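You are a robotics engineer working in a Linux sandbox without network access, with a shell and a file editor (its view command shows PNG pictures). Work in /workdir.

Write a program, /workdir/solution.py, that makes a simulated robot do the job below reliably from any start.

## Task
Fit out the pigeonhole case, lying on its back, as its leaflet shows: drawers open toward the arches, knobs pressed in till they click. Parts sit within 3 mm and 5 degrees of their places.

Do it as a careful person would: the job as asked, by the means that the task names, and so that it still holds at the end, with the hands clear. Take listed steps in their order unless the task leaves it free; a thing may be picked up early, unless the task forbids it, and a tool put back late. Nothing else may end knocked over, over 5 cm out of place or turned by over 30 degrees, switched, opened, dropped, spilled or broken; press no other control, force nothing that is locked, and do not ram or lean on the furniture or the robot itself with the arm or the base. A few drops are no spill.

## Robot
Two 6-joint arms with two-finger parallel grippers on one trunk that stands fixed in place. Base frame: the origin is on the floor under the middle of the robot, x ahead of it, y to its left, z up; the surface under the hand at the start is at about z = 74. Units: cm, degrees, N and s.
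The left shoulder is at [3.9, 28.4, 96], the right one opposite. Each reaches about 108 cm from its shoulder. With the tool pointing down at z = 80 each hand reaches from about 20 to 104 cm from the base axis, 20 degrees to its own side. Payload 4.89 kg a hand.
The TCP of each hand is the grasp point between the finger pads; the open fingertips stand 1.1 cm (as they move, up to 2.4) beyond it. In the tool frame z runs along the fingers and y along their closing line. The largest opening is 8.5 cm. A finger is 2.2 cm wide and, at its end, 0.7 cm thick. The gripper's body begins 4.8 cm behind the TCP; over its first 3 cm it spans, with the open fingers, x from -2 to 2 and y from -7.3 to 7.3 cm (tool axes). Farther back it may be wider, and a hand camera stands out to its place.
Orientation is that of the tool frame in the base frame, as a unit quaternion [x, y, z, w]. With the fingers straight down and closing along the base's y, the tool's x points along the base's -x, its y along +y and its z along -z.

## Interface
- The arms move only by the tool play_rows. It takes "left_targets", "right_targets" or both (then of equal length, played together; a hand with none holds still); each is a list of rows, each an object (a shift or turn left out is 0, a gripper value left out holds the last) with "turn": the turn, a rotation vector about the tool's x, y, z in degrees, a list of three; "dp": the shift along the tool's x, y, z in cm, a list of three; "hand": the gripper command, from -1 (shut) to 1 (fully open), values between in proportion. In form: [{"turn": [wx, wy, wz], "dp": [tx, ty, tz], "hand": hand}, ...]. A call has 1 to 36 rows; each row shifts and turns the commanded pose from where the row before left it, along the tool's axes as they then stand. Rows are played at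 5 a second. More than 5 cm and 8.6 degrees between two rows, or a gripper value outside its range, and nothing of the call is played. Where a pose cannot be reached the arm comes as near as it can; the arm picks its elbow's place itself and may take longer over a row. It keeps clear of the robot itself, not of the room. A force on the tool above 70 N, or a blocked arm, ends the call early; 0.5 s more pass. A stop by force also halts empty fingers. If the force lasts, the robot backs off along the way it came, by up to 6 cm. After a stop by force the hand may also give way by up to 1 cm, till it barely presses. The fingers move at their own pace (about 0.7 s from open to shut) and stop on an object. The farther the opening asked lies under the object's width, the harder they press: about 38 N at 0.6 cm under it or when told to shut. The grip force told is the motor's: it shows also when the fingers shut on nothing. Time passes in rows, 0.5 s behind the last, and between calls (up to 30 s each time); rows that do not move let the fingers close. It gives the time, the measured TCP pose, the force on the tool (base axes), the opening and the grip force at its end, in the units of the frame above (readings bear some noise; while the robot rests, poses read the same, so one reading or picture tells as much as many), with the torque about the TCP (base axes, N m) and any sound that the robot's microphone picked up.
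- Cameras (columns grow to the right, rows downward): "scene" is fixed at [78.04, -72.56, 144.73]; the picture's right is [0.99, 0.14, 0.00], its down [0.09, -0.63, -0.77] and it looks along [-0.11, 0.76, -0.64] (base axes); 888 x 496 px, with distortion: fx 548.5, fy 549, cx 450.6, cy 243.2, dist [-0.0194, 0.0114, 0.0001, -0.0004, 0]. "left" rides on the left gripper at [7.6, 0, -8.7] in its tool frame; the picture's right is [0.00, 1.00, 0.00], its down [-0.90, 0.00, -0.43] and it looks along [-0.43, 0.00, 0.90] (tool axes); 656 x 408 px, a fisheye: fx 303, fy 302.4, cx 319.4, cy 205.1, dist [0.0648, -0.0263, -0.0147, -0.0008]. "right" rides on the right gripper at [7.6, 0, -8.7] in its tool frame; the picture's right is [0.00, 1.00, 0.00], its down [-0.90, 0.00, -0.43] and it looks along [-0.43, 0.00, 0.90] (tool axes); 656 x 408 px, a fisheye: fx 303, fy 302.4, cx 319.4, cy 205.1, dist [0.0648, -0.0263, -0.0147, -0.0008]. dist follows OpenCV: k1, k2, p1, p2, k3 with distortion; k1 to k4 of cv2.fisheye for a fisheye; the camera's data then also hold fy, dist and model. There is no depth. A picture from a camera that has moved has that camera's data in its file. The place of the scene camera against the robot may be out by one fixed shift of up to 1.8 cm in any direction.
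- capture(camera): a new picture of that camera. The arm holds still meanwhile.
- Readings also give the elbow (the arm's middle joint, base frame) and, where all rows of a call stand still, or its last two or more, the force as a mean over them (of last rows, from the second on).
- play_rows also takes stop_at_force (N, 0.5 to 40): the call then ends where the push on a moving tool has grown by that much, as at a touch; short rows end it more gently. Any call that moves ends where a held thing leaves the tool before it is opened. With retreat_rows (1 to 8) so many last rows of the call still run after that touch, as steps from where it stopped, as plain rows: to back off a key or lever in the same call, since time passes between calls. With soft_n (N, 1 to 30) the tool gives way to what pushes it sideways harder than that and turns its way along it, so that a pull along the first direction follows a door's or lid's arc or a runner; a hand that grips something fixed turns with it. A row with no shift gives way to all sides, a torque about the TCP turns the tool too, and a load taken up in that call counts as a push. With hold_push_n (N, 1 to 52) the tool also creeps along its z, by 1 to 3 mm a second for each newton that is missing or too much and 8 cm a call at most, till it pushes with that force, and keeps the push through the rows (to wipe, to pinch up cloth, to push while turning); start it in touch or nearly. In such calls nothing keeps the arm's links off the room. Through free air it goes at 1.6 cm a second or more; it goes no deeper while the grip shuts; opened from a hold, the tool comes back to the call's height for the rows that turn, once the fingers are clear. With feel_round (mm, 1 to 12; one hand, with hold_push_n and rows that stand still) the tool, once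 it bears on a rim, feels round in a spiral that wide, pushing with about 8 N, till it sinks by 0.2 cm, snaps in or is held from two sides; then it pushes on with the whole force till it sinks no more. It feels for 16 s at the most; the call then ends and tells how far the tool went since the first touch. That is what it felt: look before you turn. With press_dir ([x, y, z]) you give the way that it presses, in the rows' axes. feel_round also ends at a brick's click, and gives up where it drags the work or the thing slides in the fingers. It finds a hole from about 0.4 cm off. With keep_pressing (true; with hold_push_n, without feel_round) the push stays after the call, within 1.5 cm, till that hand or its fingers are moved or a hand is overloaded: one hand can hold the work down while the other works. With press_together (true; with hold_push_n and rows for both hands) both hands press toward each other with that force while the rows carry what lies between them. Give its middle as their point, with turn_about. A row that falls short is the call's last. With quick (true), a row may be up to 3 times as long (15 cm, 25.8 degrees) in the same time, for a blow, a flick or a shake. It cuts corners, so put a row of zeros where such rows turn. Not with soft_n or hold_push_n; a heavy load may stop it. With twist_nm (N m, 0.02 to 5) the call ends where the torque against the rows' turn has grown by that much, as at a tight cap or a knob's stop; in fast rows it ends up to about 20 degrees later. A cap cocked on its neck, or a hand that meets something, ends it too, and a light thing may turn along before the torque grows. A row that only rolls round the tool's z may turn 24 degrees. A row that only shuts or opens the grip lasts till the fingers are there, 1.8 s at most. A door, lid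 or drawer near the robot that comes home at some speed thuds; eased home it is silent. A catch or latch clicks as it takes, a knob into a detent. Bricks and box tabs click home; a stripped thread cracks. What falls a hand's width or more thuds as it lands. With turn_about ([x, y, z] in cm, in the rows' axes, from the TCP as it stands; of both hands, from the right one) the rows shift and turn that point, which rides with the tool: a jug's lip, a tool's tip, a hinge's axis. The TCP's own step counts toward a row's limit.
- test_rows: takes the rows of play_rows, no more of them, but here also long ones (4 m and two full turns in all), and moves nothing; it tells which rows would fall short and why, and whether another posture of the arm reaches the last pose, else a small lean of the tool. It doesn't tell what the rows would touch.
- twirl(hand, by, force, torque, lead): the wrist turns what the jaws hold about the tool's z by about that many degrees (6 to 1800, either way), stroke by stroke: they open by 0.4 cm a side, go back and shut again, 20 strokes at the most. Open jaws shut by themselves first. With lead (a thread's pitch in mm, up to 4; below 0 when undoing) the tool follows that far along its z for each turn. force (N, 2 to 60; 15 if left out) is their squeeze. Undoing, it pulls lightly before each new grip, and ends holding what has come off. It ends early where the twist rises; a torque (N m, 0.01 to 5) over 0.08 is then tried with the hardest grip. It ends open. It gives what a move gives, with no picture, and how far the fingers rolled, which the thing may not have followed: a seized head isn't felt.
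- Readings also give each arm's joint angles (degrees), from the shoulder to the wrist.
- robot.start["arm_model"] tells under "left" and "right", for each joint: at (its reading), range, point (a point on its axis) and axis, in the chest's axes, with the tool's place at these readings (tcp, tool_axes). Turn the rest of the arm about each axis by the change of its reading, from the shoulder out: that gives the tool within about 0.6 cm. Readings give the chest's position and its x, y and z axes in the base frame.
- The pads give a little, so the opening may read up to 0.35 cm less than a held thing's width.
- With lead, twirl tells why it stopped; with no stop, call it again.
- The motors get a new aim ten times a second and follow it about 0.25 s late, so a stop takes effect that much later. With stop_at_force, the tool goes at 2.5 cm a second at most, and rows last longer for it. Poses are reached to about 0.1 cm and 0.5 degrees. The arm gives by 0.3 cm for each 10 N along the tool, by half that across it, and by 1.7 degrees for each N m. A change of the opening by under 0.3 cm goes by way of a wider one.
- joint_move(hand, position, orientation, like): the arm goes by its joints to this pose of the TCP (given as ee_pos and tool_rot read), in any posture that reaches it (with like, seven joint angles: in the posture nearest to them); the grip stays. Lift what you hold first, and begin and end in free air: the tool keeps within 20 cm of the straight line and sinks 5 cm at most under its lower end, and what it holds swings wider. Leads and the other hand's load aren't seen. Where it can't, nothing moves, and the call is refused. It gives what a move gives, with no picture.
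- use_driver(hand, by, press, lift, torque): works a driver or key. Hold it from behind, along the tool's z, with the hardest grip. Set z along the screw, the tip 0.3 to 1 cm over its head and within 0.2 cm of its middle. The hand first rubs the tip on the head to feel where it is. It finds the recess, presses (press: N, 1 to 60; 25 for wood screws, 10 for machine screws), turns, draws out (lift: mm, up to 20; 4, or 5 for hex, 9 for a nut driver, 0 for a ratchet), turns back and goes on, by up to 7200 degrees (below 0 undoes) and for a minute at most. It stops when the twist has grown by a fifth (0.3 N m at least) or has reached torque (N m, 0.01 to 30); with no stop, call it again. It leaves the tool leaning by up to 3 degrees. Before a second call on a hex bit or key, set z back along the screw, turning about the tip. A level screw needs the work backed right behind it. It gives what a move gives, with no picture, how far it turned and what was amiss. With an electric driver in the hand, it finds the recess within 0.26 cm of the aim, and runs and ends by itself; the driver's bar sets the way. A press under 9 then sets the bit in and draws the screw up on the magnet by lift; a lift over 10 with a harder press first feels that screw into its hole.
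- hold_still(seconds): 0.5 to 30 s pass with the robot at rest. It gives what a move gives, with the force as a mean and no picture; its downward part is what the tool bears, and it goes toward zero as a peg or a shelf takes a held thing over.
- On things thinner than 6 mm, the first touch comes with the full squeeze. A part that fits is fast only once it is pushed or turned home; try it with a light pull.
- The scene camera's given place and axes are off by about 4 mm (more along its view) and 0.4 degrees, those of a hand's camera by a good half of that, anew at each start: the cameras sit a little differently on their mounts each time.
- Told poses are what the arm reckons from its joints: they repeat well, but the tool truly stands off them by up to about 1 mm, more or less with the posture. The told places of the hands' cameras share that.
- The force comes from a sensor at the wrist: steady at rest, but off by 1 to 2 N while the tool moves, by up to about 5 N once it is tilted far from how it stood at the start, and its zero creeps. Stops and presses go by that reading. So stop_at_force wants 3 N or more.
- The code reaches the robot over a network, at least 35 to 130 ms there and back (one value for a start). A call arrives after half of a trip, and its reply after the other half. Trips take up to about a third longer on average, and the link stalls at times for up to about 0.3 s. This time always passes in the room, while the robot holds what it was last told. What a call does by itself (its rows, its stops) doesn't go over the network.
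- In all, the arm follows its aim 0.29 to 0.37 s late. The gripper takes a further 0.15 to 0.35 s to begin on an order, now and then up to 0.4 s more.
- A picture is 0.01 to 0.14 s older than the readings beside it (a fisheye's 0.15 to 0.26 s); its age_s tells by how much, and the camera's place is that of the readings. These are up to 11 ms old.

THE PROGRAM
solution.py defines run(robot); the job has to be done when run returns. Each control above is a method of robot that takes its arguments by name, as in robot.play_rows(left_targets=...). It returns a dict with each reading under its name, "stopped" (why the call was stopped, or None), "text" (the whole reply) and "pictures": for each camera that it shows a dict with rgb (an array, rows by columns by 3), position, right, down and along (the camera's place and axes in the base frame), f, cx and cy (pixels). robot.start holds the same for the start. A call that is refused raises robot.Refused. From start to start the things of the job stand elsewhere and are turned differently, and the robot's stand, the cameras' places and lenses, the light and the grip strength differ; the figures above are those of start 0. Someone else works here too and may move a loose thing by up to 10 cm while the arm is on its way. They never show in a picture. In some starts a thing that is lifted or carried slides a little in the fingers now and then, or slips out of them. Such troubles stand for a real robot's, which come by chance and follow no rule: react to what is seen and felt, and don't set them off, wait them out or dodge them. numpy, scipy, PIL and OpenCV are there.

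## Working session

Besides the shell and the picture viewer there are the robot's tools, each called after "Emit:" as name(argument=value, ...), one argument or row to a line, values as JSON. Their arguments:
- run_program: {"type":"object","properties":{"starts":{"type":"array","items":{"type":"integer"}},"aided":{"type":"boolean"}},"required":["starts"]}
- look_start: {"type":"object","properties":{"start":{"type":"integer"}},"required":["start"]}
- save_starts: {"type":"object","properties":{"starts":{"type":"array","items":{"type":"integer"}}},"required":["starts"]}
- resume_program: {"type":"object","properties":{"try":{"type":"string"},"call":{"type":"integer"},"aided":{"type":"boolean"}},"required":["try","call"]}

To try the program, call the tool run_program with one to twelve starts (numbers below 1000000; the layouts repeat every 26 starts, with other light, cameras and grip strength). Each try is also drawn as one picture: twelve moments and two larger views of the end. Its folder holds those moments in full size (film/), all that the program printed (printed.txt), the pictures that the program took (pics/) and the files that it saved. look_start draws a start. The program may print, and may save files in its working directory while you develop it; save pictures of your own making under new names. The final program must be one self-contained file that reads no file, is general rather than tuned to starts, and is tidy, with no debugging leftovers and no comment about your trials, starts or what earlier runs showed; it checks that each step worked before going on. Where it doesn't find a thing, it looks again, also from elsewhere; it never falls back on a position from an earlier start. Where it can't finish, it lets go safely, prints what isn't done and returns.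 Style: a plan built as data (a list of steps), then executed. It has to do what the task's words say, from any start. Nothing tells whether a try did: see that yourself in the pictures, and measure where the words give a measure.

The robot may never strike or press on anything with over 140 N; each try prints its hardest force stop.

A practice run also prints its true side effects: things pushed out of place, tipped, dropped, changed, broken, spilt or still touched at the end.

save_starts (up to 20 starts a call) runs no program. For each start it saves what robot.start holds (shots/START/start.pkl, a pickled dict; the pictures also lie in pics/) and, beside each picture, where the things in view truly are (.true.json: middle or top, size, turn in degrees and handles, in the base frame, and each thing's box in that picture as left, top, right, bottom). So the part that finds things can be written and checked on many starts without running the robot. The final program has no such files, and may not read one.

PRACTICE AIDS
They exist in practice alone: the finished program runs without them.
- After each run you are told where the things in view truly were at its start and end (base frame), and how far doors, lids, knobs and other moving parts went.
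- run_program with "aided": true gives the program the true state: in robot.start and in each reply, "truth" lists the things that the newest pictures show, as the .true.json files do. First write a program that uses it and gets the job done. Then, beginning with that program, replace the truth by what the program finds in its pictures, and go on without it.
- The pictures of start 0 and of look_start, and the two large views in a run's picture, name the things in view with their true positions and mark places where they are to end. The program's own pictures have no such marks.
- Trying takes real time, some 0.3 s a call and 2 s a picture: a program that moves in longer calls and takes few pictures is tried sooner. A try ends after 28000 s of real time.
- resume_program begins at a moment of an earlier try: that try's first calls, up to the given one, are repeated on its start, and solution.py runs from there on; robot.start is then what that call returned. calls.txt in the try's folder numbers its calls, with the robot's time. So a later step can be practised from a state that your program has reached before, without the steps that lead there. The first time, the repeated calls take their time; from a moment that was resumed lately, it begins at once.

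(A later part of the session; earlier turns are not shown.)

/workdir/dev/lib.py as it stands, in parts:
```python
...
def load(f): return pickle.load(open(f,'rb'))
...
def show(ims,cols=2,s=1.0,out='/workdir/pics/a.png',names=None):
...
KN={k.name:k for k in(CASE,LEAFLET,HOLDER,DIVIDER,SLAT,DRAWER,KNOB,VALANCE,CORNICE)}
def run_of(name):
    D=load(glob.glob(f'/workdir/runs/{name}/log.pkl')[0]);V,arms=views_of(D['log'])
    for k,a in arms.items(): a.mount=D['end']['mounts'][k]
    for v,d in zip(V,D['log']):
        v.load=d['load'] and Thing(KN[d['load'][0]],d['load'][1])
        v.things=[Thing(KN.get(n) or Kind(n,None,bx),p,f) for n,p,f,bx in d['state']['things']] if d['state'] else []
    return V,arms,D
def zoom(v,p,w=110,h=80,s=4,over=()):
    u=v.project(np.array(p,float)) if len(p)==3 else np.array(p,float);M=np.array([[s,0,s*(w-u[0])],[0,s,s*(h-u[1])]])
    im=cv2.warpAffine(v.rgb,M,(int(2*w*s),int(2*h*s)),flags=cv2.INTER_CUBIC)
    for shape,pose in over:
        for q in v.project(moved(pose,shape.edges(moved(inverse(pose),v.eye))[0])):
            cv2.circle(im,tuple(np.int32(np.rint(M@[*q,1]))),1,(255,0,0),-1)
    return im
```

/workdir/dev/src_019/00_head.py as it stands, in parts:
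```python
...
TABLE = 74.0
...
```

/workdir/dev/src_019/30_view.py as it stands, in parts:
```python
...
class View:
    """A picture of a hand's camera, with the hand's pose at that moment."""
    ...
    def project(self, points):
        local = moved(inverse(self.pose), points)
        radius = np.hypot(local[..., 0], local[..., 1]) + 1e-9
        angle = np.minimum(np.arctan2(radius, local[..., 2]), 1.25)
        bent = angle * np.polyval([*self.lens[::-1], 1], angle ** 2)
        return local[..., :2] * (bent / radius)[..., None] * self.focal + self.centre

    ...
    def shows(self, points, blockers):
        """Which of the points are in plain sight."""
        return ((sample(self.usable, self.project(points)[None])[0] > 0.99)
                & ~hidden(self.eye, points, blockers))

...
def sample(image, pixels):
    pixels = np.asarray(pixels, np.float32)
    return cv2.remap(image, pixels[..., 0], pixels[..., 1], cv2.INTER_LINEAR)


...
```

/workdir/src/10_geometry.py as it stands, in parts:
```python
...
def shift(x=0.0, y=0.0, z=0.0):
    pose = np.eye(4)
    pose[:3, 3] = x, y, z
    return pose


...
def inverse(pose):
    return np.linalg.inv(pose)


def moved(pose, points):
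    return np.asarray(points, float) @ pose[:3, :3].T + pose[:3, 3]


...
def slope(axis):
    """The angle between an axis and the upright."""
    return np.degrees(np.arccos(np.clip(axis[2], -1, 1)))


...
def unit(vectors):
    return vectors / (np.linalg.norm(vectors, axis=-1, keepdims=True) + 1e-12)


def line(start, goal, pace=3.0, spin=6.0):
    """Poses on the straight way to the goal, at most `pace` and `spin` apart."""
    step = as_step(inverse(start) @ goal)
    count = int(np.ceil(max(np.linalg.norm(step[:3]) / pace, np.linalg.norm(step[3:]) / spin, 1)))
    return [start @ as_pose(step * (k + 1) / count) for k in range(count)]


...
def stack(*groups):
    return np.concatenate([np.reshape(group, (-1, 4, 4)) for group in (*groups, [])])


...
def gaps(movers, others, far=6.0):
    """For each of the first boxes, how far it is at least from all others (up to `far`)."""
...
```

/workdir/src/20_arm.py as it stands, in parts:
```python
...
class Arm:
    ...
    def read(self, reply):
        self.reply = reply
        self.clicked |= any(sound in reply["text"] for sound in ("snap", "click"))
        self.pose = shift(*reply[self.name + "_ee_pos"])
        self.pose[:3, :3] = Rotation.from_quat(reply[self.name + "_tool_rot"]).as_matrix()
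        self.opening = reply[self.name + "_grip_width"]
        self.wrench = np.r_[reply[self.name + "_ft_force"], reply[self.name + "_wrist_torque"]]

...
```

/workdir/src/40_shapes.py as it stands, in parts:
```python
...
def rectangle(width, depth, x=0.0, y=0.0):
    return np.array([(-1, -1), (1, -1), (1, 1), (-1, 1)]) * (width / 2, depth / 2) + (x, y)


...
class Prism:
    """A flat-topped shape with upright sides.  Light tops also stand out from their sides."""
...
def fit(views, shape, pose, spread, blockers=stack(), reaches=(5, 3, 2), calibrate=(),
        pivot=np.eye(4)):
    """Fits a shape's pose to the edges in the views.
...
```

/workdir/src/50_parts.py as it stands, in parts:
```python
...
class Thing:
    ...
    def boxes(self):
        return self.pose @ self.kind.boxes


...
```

View /workdir/pics/a.png

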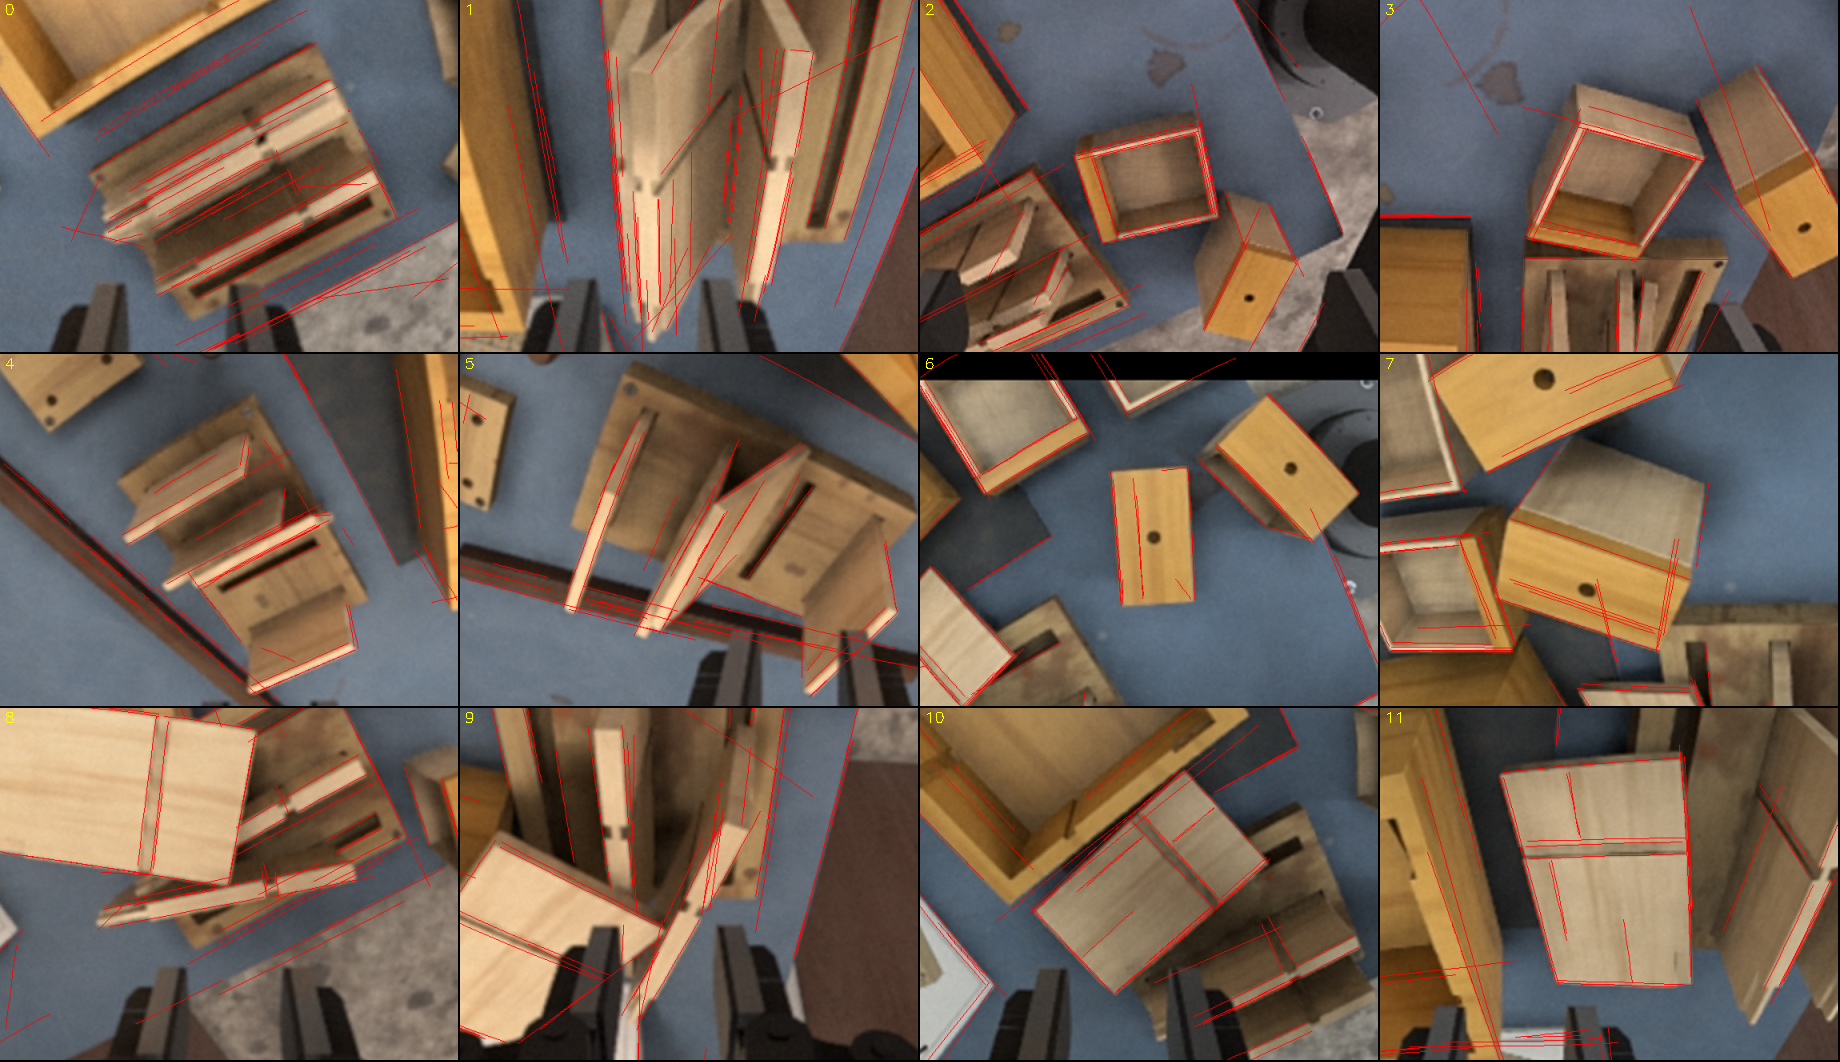

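```bash
cd /workdir; cat > dev/lines.py <<'E'
FLAT=np.array([450,300])
def _strokes(self):
    rays=np.dstack([(np.mgrid[:2*FLAT[0],:2*FLAT[1]].T-FLAT)/300,np.ones(2*FLAT[::-1])])
    pixels=self.project(moved(self.pose,rays))
    ends=cv2.createLineSegmentDetector(quant=Q).detect(sample(self.rgb,pixels)[...,0].copy())[0].reshape(-1,2,2)
    usable=sample(self.usable,pixels)
    wood=cv2.dilate(sample(self.tones,pixels)[...,0],np.ones((5,5)))*(usable>0.9)
    lengths=np.linalg.norm(ends[:,0]-ends[:,1],axis=1)
    keep=(sample(wood,ends.mean(1)[None])[0]>0.45)&(lengths>12)
    ends=ends[keep][np.argsort(lengths[keep])]
    rays=unit(np.dstack([(ends-FLAT)/300,np.ones((len(ends),2))]))@self.pose[:3,:3].T
    marks=np.where(usable>0.9,-1,-2).astype(np.float32)
    for k,(a,b) in enumerate(np.int32(16*ends)): cv2.line(marks,a,b,k,3,shift=4)
    return rays,unit(np.cross(rays[:,0],rays[:,1])),marks.astype(int),ends
Q=1.5
View.strokes=functools.cached_property(_strokes);View.strokes.__set_name__(View,'strokes')
def drawn(self,points,ways):
    """1 where a stroke runs through the point in its direction; and whether it's in the picture"""
    rays,normals,marks,_=self.strokes
    local=moved(inverse(self.pose),points)
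    x,y=np.moveaxis(np.rint(300*local[...,:2]/np.maximum(local[...,2:],0.1)+FLAT).clip(0,2*FLAT-1).astype(int),-1,0)
    k=marks[y,x]
    return (k>=0)&(abs(np.sum(normals[k]*ways,-1))<0.07),k>-2
def within(points,boxes,margin):
    size=np.linalg.norm(boxes[:,:3,:3],axis=1)
    return np.any([np.all(abs(moved(inverse(b),points))<1+margin/s,-1) for b,s in zip(boxes,size)],0)
def rods(views,spot,known,radius=22):
    out=[]
    ts=np.linspace(0.1,0.9,5)[:,None]
    for v in views:
        rays,normals,_,_=v.strokes
        cands=[];ids=[]
        for w in views:
            if w is v: continue
            r2,n2,_,_=w.strokes
            t=(n2@(w.eye-v.eye))/(rays@n2.T)      # n,2,m
            P=v.eye+t.transpose(0,2,1)[...,None]*rays[:,None]   # n,m,2,3
            L=np.linalg.norm(P[:,:,0]-P[:,:,1],axis=-1);mid=P.mean(2)
            ok=(abs(normals@n2.T)<0.97)&(L>1.5)&(L<15.5)&np.all(abs(P[...,2]-TABLE-9)<9.3,2)&(np.linalg.norm(mid[...,:2]-spot[:2],axis=-1)<radius)
            s=unit(mid-w.eye)
            ok&=np.minimum(np.sum(s*r2[:,0],-1),np.sum(s*r2[:,1],-1))>np.sum(r2[:,0]*r2[:,1],-1)
            cands.append(P[ok]);ids.append(np.nonzero(ok)[0])
        P=np.concatenate(cands);ids=np.concatenate(ids)
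        pts=P[:,:1]+ts*(P[:,1:]-P[:,:1]);way=unit(P[:,1:]-P[:,:1])
        votes=sum(drawn(w,pts,way)[0].mean(1) for w in views)
        js=np.array([np.flatnonzero(ids==k)[votes[ids==k].argmax()] for k in np.unique(ids)],int)
        js=js[(votes[js]>2.7)&(within(pts[js],known,0.25).mean(1)<0.7)]
        out+=[((votes[j]-2)*np.linalg.norm(P[j,0]-P[j,1])**.5,P[j]) for j in js]
    out.sort(key=lambda e:-e[0])
    return np.array([P for s,P in out[:NR]])
NR=400
def cuboids(R,size):
    mids,ways,halves=R.mean(1),unit(R[:,1]-R[:,0]),np.linalg.norm(R[:,1]-R[:,0],axis=1)/2
    i,j=np.nonzero((abs(ways@ways.T)<0.07)&(halves[:,None]>halves))
    third=unit(np.cross(ways[i],ways[j]));F=np.stack([ways[i],np.cross(third,ways[i]),third],2)
    d=np.einsum('nij,ni->nj',F,mids[j]-mids[i]);out=[]
    for order,side in itertools.product(itertools.permutations(range(3)),(1,-1)):
        h=size[list(order)]
        c=np.c_[d[:,0]-np.sign(d[:,0])*h[0],np.sign(d[:,1])*h[1],np.full(len(d),side*h[2])]
        ok=(abs(c[:,0])+halves[i]<h[0]+.6)&(abs(d[:,1]-c[:,1])+halves[j]<h[1]+.6)&(abs(abs(d[:,2]-c[:,2])-h[2])<.25)
        T=np.tile(np.eye(4),(ok.sum(),1,1));T[:,:3,list(order)]=F[ok];T[:,:3,3]=mids[i[ok]]+np.einsum('nij,nj->ni',F[ok],c[ok])
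        T[:,:3,0]*=np.linalg.det(T)[:,None];out.append(T)
    T=np.concatenate(out)
    return T[T[:,2,3]-abs(T[:,2,:3])@size>TABLE-.4]
def rate(views,T,size):
    U=np.array([np.roll((t,a,b),k) for k in range(3) for t in np.linspace(-1,1,2*int(size[k])+3)[1:-1] for a in(-1,1) for b in(-1,1)])
    faces=U*(abs(U)==1);P=np.einsum('nij,mj->nmi',T[:,:3,:3],U*size)+T[:,None,:3,3];W=np.einsum('nij,mj->nmi',T[:,:3,:3],1-abs(faces))
    hit=0;cnt=0
    for v in views:
        eye=np.einsum('nij,ni->nj',T[:,:3,:3],v.eye-T[:,:3,3])/size
        vis=(eye[:,None]*faces).max(2)>1
        a,b=drawn(v,P,W);hit=hit+(a&vis).sum(1);cnt=cnt+(b&vis).sum(1)
    return hit/(cnt+30)
E
cat > dev/t55.py <<'E'
exec(open('/workdir/dev/lib.py').read());exec(open('/workdir/dev/lines.py').read())
def note(*a):pass
drops=load('/workdir/dev/drops.pkl');ims=[];R={}
ids=list(map(int,sys.argv[1:])) or [i for i,d in enumerate(drops) if d[3] in('divider','slat','drawer')]
for i in ids:
    n,v0,v1,kind,k,spot,org,tr=drops[i]
    if n not in R: R={n:run_of(f'020_start{n}')}
    V=R[n][0][v0+1:v1+1];K=KN[kind]
    known=stack(*[t.boxes for t in V[0].things if t.kind.name!=kind])
    TR=np.array(list({tuple(t['centre']) for d in R[n][2]['log'][v0+1:v1+1] for t in d['truth'] if kind in t['name']}))
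    t=time.time();rs=rods(V,spot,known);size=np.diag(K.boxes[0])[:3];t1=time.time();T=cuboids(rs,size);s=rate(V,T,size);t2=time.time()
    print(i,n,kind,len(V),len(rs),len(T),'%.1f %.1f'%(t1-t,t2-t1),'truth',[(t['centre'],t['tilt']) for t in tr])
    kept=[]
    for j in np.argsort(-s):
        if any(np.linalg.norm(T[j,:3,3]-q[:3,3])<0.5 for q in kept): continue
        pose=T[j]@inverse(shift(*K.boxes[0,:3,3]))
        if gaps(pose@K.boxes,known).min()<-.5: continue
        kept.append(T[j])
        if len(kept)>25: break
    res=[]
    for q in kept:
        pose=q@inverse(shift(*K.boxes[0,:3,3]))
        pose,sup=fit(V,Prism([rectangle(*2*size[:2])],2*size[2],light=False),pose,(.2,.2,.2,2,2,2),known,(4,3,2),pivot=shift(*K.boxes[0,:3,3]))
        c=pose@shift(*K.boxes[0,:3,3])
        res.append((rate(V,c[None],size)[0],sup,pose,c))
    res.sort(key=lambda e:-e[0]-e[1]);acc=stack();o=[]
    for r,sup,pose,c in res:
        if len(acc) and gaps(pose@K.boxes,acc).min()<-.3: continue
        acc=stack(acc,pose@K.boxes);o.append('(%.2f %.2f e%.1f t%d)'%(r,sup,np.linalg.norm(TR-c[:3,3],axis=1).min(),slope(abs(pose[:3,2]))))
    print('     ',len(TR),' '.join(o[:6]),'%.1f'%(time.time()-t2),flush=True)
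E
export OMP_NUM_THREADS=1; python dev/t55.py 0 1 6 7 8 9 10 13 14 15 16 18 19 20 21 > /tmp/a.txt 2>&1 & python dev/t55.py 22 23 24 27 28 29 30 31 32 35 36 37 > /tmp/b.txt 2>&1; wait; cat /tmp/a.txt /tmp/b.txt
```

```text
0 0 divider 9 400 2099 2.6 0.5 truth [([47.8, 31.4, 80.0], 25), ([45.3, 33.5, 78.6], 0), ([49.0, 29.9, 78.7], 7)]
      3 (0.46 0.53 e0.1 t24) (0.38 0.46 e23.2 t0) (0.29 0.44 e1.2 t27) (0.31 0.35 e9.6 t85) 3.2
1 0 slat 9 400 1908 2.4 0.2 truth [([79.4, -9.5, 78.7], 4)]
      4 (0.51 0.63 e0.5 t89) (0.47 0.47 e0.9 t0) (0.47 0.45 e0.4 t89) (0.43 0.44 e1.4 t1) (0.44 0.41 e14.0 t89) (0.33 0.31 e14.1 t89) 2.8
6 0 slat 9 400 3948 2.7 0.5 truth [([65.2, 9.6, 75.1], 90)]
      4 (0.69 0.91 e0.1 t89) (0.35 0.62 e9.8 t4) (0.42 0.47 e12.1 t87) (0.33 0.52 e26.2 t89) 2.4
7 0 divider 9 400 2723 2.2 0.6 truth [([45.4, 33.6, 78.6], 0)]
      3 (0.50 0.58 e0.1 t23) (0.44 0.61 e1.1 t0) (0.38 0.39 e1.4 t0) (0.35 0.39 e0.8 t23) 2.7
8 5 divider 9 400 3164 2.2 0.7 truth [([45.4, 27.7, 80.2], 14), ([45.6, 26.2, 78.7], 7)]
      3 (0.66 0.71 e0.0 t13) (0.39 0.48 e1.6 t5) (0.34 0.44 e11.4 t89) (0.26 0.47 e22.4 t3) (0.33 0.39 e2.0 t5) (0.34 0.36 e0.9 t12) 2.6
9 5 slat 9 400 2103 2.6 0.3 truth [([66.4, -2.5, 78.7], 90)]
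      4 (0.51 0.76 e0.1 t89) (0.42 0.62 e0.8 t87) (0.39 0.52 e2.8 t0) (0.42 0.41 e2.9 t89) (0.35 0.46 e4.0 t89) (0.33 0.33 e13.8 t0) 2.4
10 5 drawer 9 400 13934 2.8 2.2 truth [([35.8, 13.7, 75.9], 90)]
      4 (0.81 0.88 e0.1 t0) (0.71 0.87 e0.0 t89) (0.69 0.86 e0.1 t0) (0.63 0.78 e0.1 t0) 2.6
13 5 drawer 9 400 8674 2.7 1.3 truth [([43.4, 9.4, 76.1], 90), ([35.3, 14.2, 75.9], 90)]
      4 (0.72 0.81 e0.1 t0) (0.68 0.77 e0.2 t89) (0.60 0.75 e0.1 t89) 2.0
14 5 slat 9 400 2555 2.2 0.4 truth [([81.3, -11.9, 80.2], 0)]
      4 (0.62 0.75 e0.1 t0) (0.50 0.83 e0.1 t89) (0.44 0.61 e0.7 t89) (0.45 0.49 e10.9 t89) (0.45 0.47 e9.7 t86) (0.35 0.36 e4.3 t1) 2.1
15 10 slat 9 400 826 2.7 0.1 truth [([57.1, -59.4, 79.9], 90)]
      4 (0.60 0.71 e0.1 t89) (0.45 0.60 e22.0 t89) (0.37 0.66 e30.0 t89) (0.36 0.59 e21.8 t0) (0.35 0.52 e30.1 t89) (0.28 0.55 e21.9 t0) 2.6
16 10 drawer 9 400 12757 2.8 1.6 truth [([20.0, -26.0, 76.4], 141)]
      4 (0.70 0.84 e0.1 t0) (0.66 0.79 e0.1 t0) (0.63 0.79 e0.1 t0) (0.42 0.42 e10.7 t89) (0.33 0.41 e1.7 t89) 2.6
18 10 knob 9 395 2 2.3 0.0 truth []
Traceback (most recent call last):
  File "/workdir/dev/t55.py", line 29, in <module>
    acc=stack(acc,pose@K.boxes);o.append('(%.2f %.2f e%.1f t%d)'%(r,sup,np.linalg.norm(TR-c[:3,3],axis=1).min(),slope(abs(pose[:3,2]))))
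                                                                                       ~~^~~~~~~~
ValueError: operands could not be broadcast together with shapes (0,) (3,) 
22 16 divider 9 400 3923 2.8 0.9 truth [([48.8, 37.2, 78.7], 1), ([57.2, 36.0, 83.7], 92)]
      3 (0.71 0.78 e0.2 t87) (0.38 0.47 e28.9 t4) (0.29 0.40 e4.5 t88) 2.8
23 16 slat 6 276 1107 1.4 0.1 truth [([86.1, -3.0, 78.6], 6), ([85.8, -0.4, 79.9], 26)]
      4 (0.52 0.78 e0.1 t25) (0.44 0.64 e0.6 t89) (0.46 0.61 e0.7 t89) (0.33 0.50 e1.0 t89) (0.40 0.41 e7.5 t31) (0.32 0.46 e15.6 t2) 1.9
24 16 drawer 9 400 7795 3.0 1.4 truth [([66.4, 27.6, 76.7], 90)]
      4 (0.56 0.82 e0.2 t89) (0.52 0.60 e0.4 t3) (0.27 0.36 e3.8 t88) 2.8
27 16 drawer 9 400 13725 2.4 2.2 truth [([35.7, 32.6, 78.2], 0), ([44.6, 23.3, 77.0], 77)]
      4 (0.76 0.91 e0.1 t76) (0.73 0.84 e0.2 t0) (0.71 0.85 e0.2 t0) 2.3
28 16 slat 6 249 968 1.3 0.1 truth [([96.3, -0.3, 79.9], 97)]
      4 (0.63 0.82 e0.1 t82) (0.57 0.76 e0.2 t25) (0.41 0.61 e0.8 t88) (0.41 0.50 e0.9 t30) (0.29 0.54 e25.2 t89) (0.31 0.30 e15.9 t89) 1.6
29 16 divider 9 400 6676 2.1 1.3 truth [([49.4, 40.9, 80.3], 10), ([49.2, 37.0, 78.7], 5), ([57.2, 36.1, 83.7], 92)]
      3 (0.73 0.65 e0.1 t86) (0.57 0.70 e0.2 t9) (0.35 0.56 e16.8 t83) (0.37 0.46 e17.7 t70) (0.35 0.47 e5.3 t87) 2.7
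30 20 divider 9 400 3618 2.7 0.8 truth [([56.5, 34.3, 76.4], 75)]
      3 (0.70 0.77 e0.2 t73) (0.31 0.52 e18.3 t3) (0.41 0.40 e1.3 t78) (0.28 0.41 e1.6 t4) (0.26 0.36 e13.6 t87) (0.17 0.35 e21.7 t5) 3.4
31 20 slat 8 400 1649 2.1 0.2 truth [([78.4, 13.6, 75.1], 90)]
      4 (0.70 0.92 e0.1 t89) (0.47 0.62 e0.6 t89) (0.41 0.64 e10.1 t89) (0.37 0.67 e11.5 t2) (0.36 0.55 e10.6 t88) (0.41 0.46 e9.4 t89) 2.3
32 20 drawer 9 400 9415 2.6 1.5 truth [([43.0, 20.3, 78.2], 0), ([53.4, 14.9, 76.1], 90), ([45.5, 8.2, 75.9], 90)]
      4 (0.72 0.72 e0.2 t0) (0.71 0.68 e0.1 t0) (0.63 0.74 e0.2 t89) (0.54 0.67 e0.2 t89) 1.9
35 20 drawer 9 400 9381 2.8 1.4 truth [([49.7, 14.6, 78.7], 70), ([53.6, 14.9, 76.1], 90), ([45.4, 8.0, 75.9], 90)]
      4 (0.75 0.83 e0.2 t70) (0.73 0.74 e0.1 t0) (0.51 0.69 e0.1 t89) (0.45 0.58 e22.6 t89) 2.1
36 20 slat 6 271 694 1.4 0.1 truth [([75.3, -0.5, 74.6], 90)]
      4 (0.68 0.86 e0.1 t89) (0.41 0.76 e0.6 t89) (0.43 0.71 e0.6 t89) (0.22 0.60 e7.9 t89) (0.33 0.38 e6.7 t47) (0.25 0.42 e8.5 t89) 1.7
37 20 divider 9 400 7432 2.7 1.6 truth [([56.9, 32.1, 77.0], 103), ([57.8, 33.7, 76.1], 77)]
      3 (0.62 0.75 e0.2 t76) (0.35 0.39 e3.9 t75) 2.3
```

```bash
cd /workdir; cat > dev/t56.py <<'E'
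exec(open('/workdir/dev/lib.py').read())
drops=load('/workdir/dev/drops.pkl');ims=[]
for i in (36,9,30,10):
    n,v0,v1,kind,k,spot,org,tr=drops[i]
    V=run_of(f'020_start{n}')[0][v0+1:v1+1];c=np.array(tr[0]['centre'])
    V=[v for v in V if v.shows(c[None],stack())[0]]
    V.sort(key=lambda v:np.linalg.norm(v.eye-c))
    ims+=[zoom(v,c,95,80,3) for v in V[:3]]
show(ims,3,1)
E
OMP_NUM_THREADS=1 python dev/t56.py
```

```text
(no output)
```

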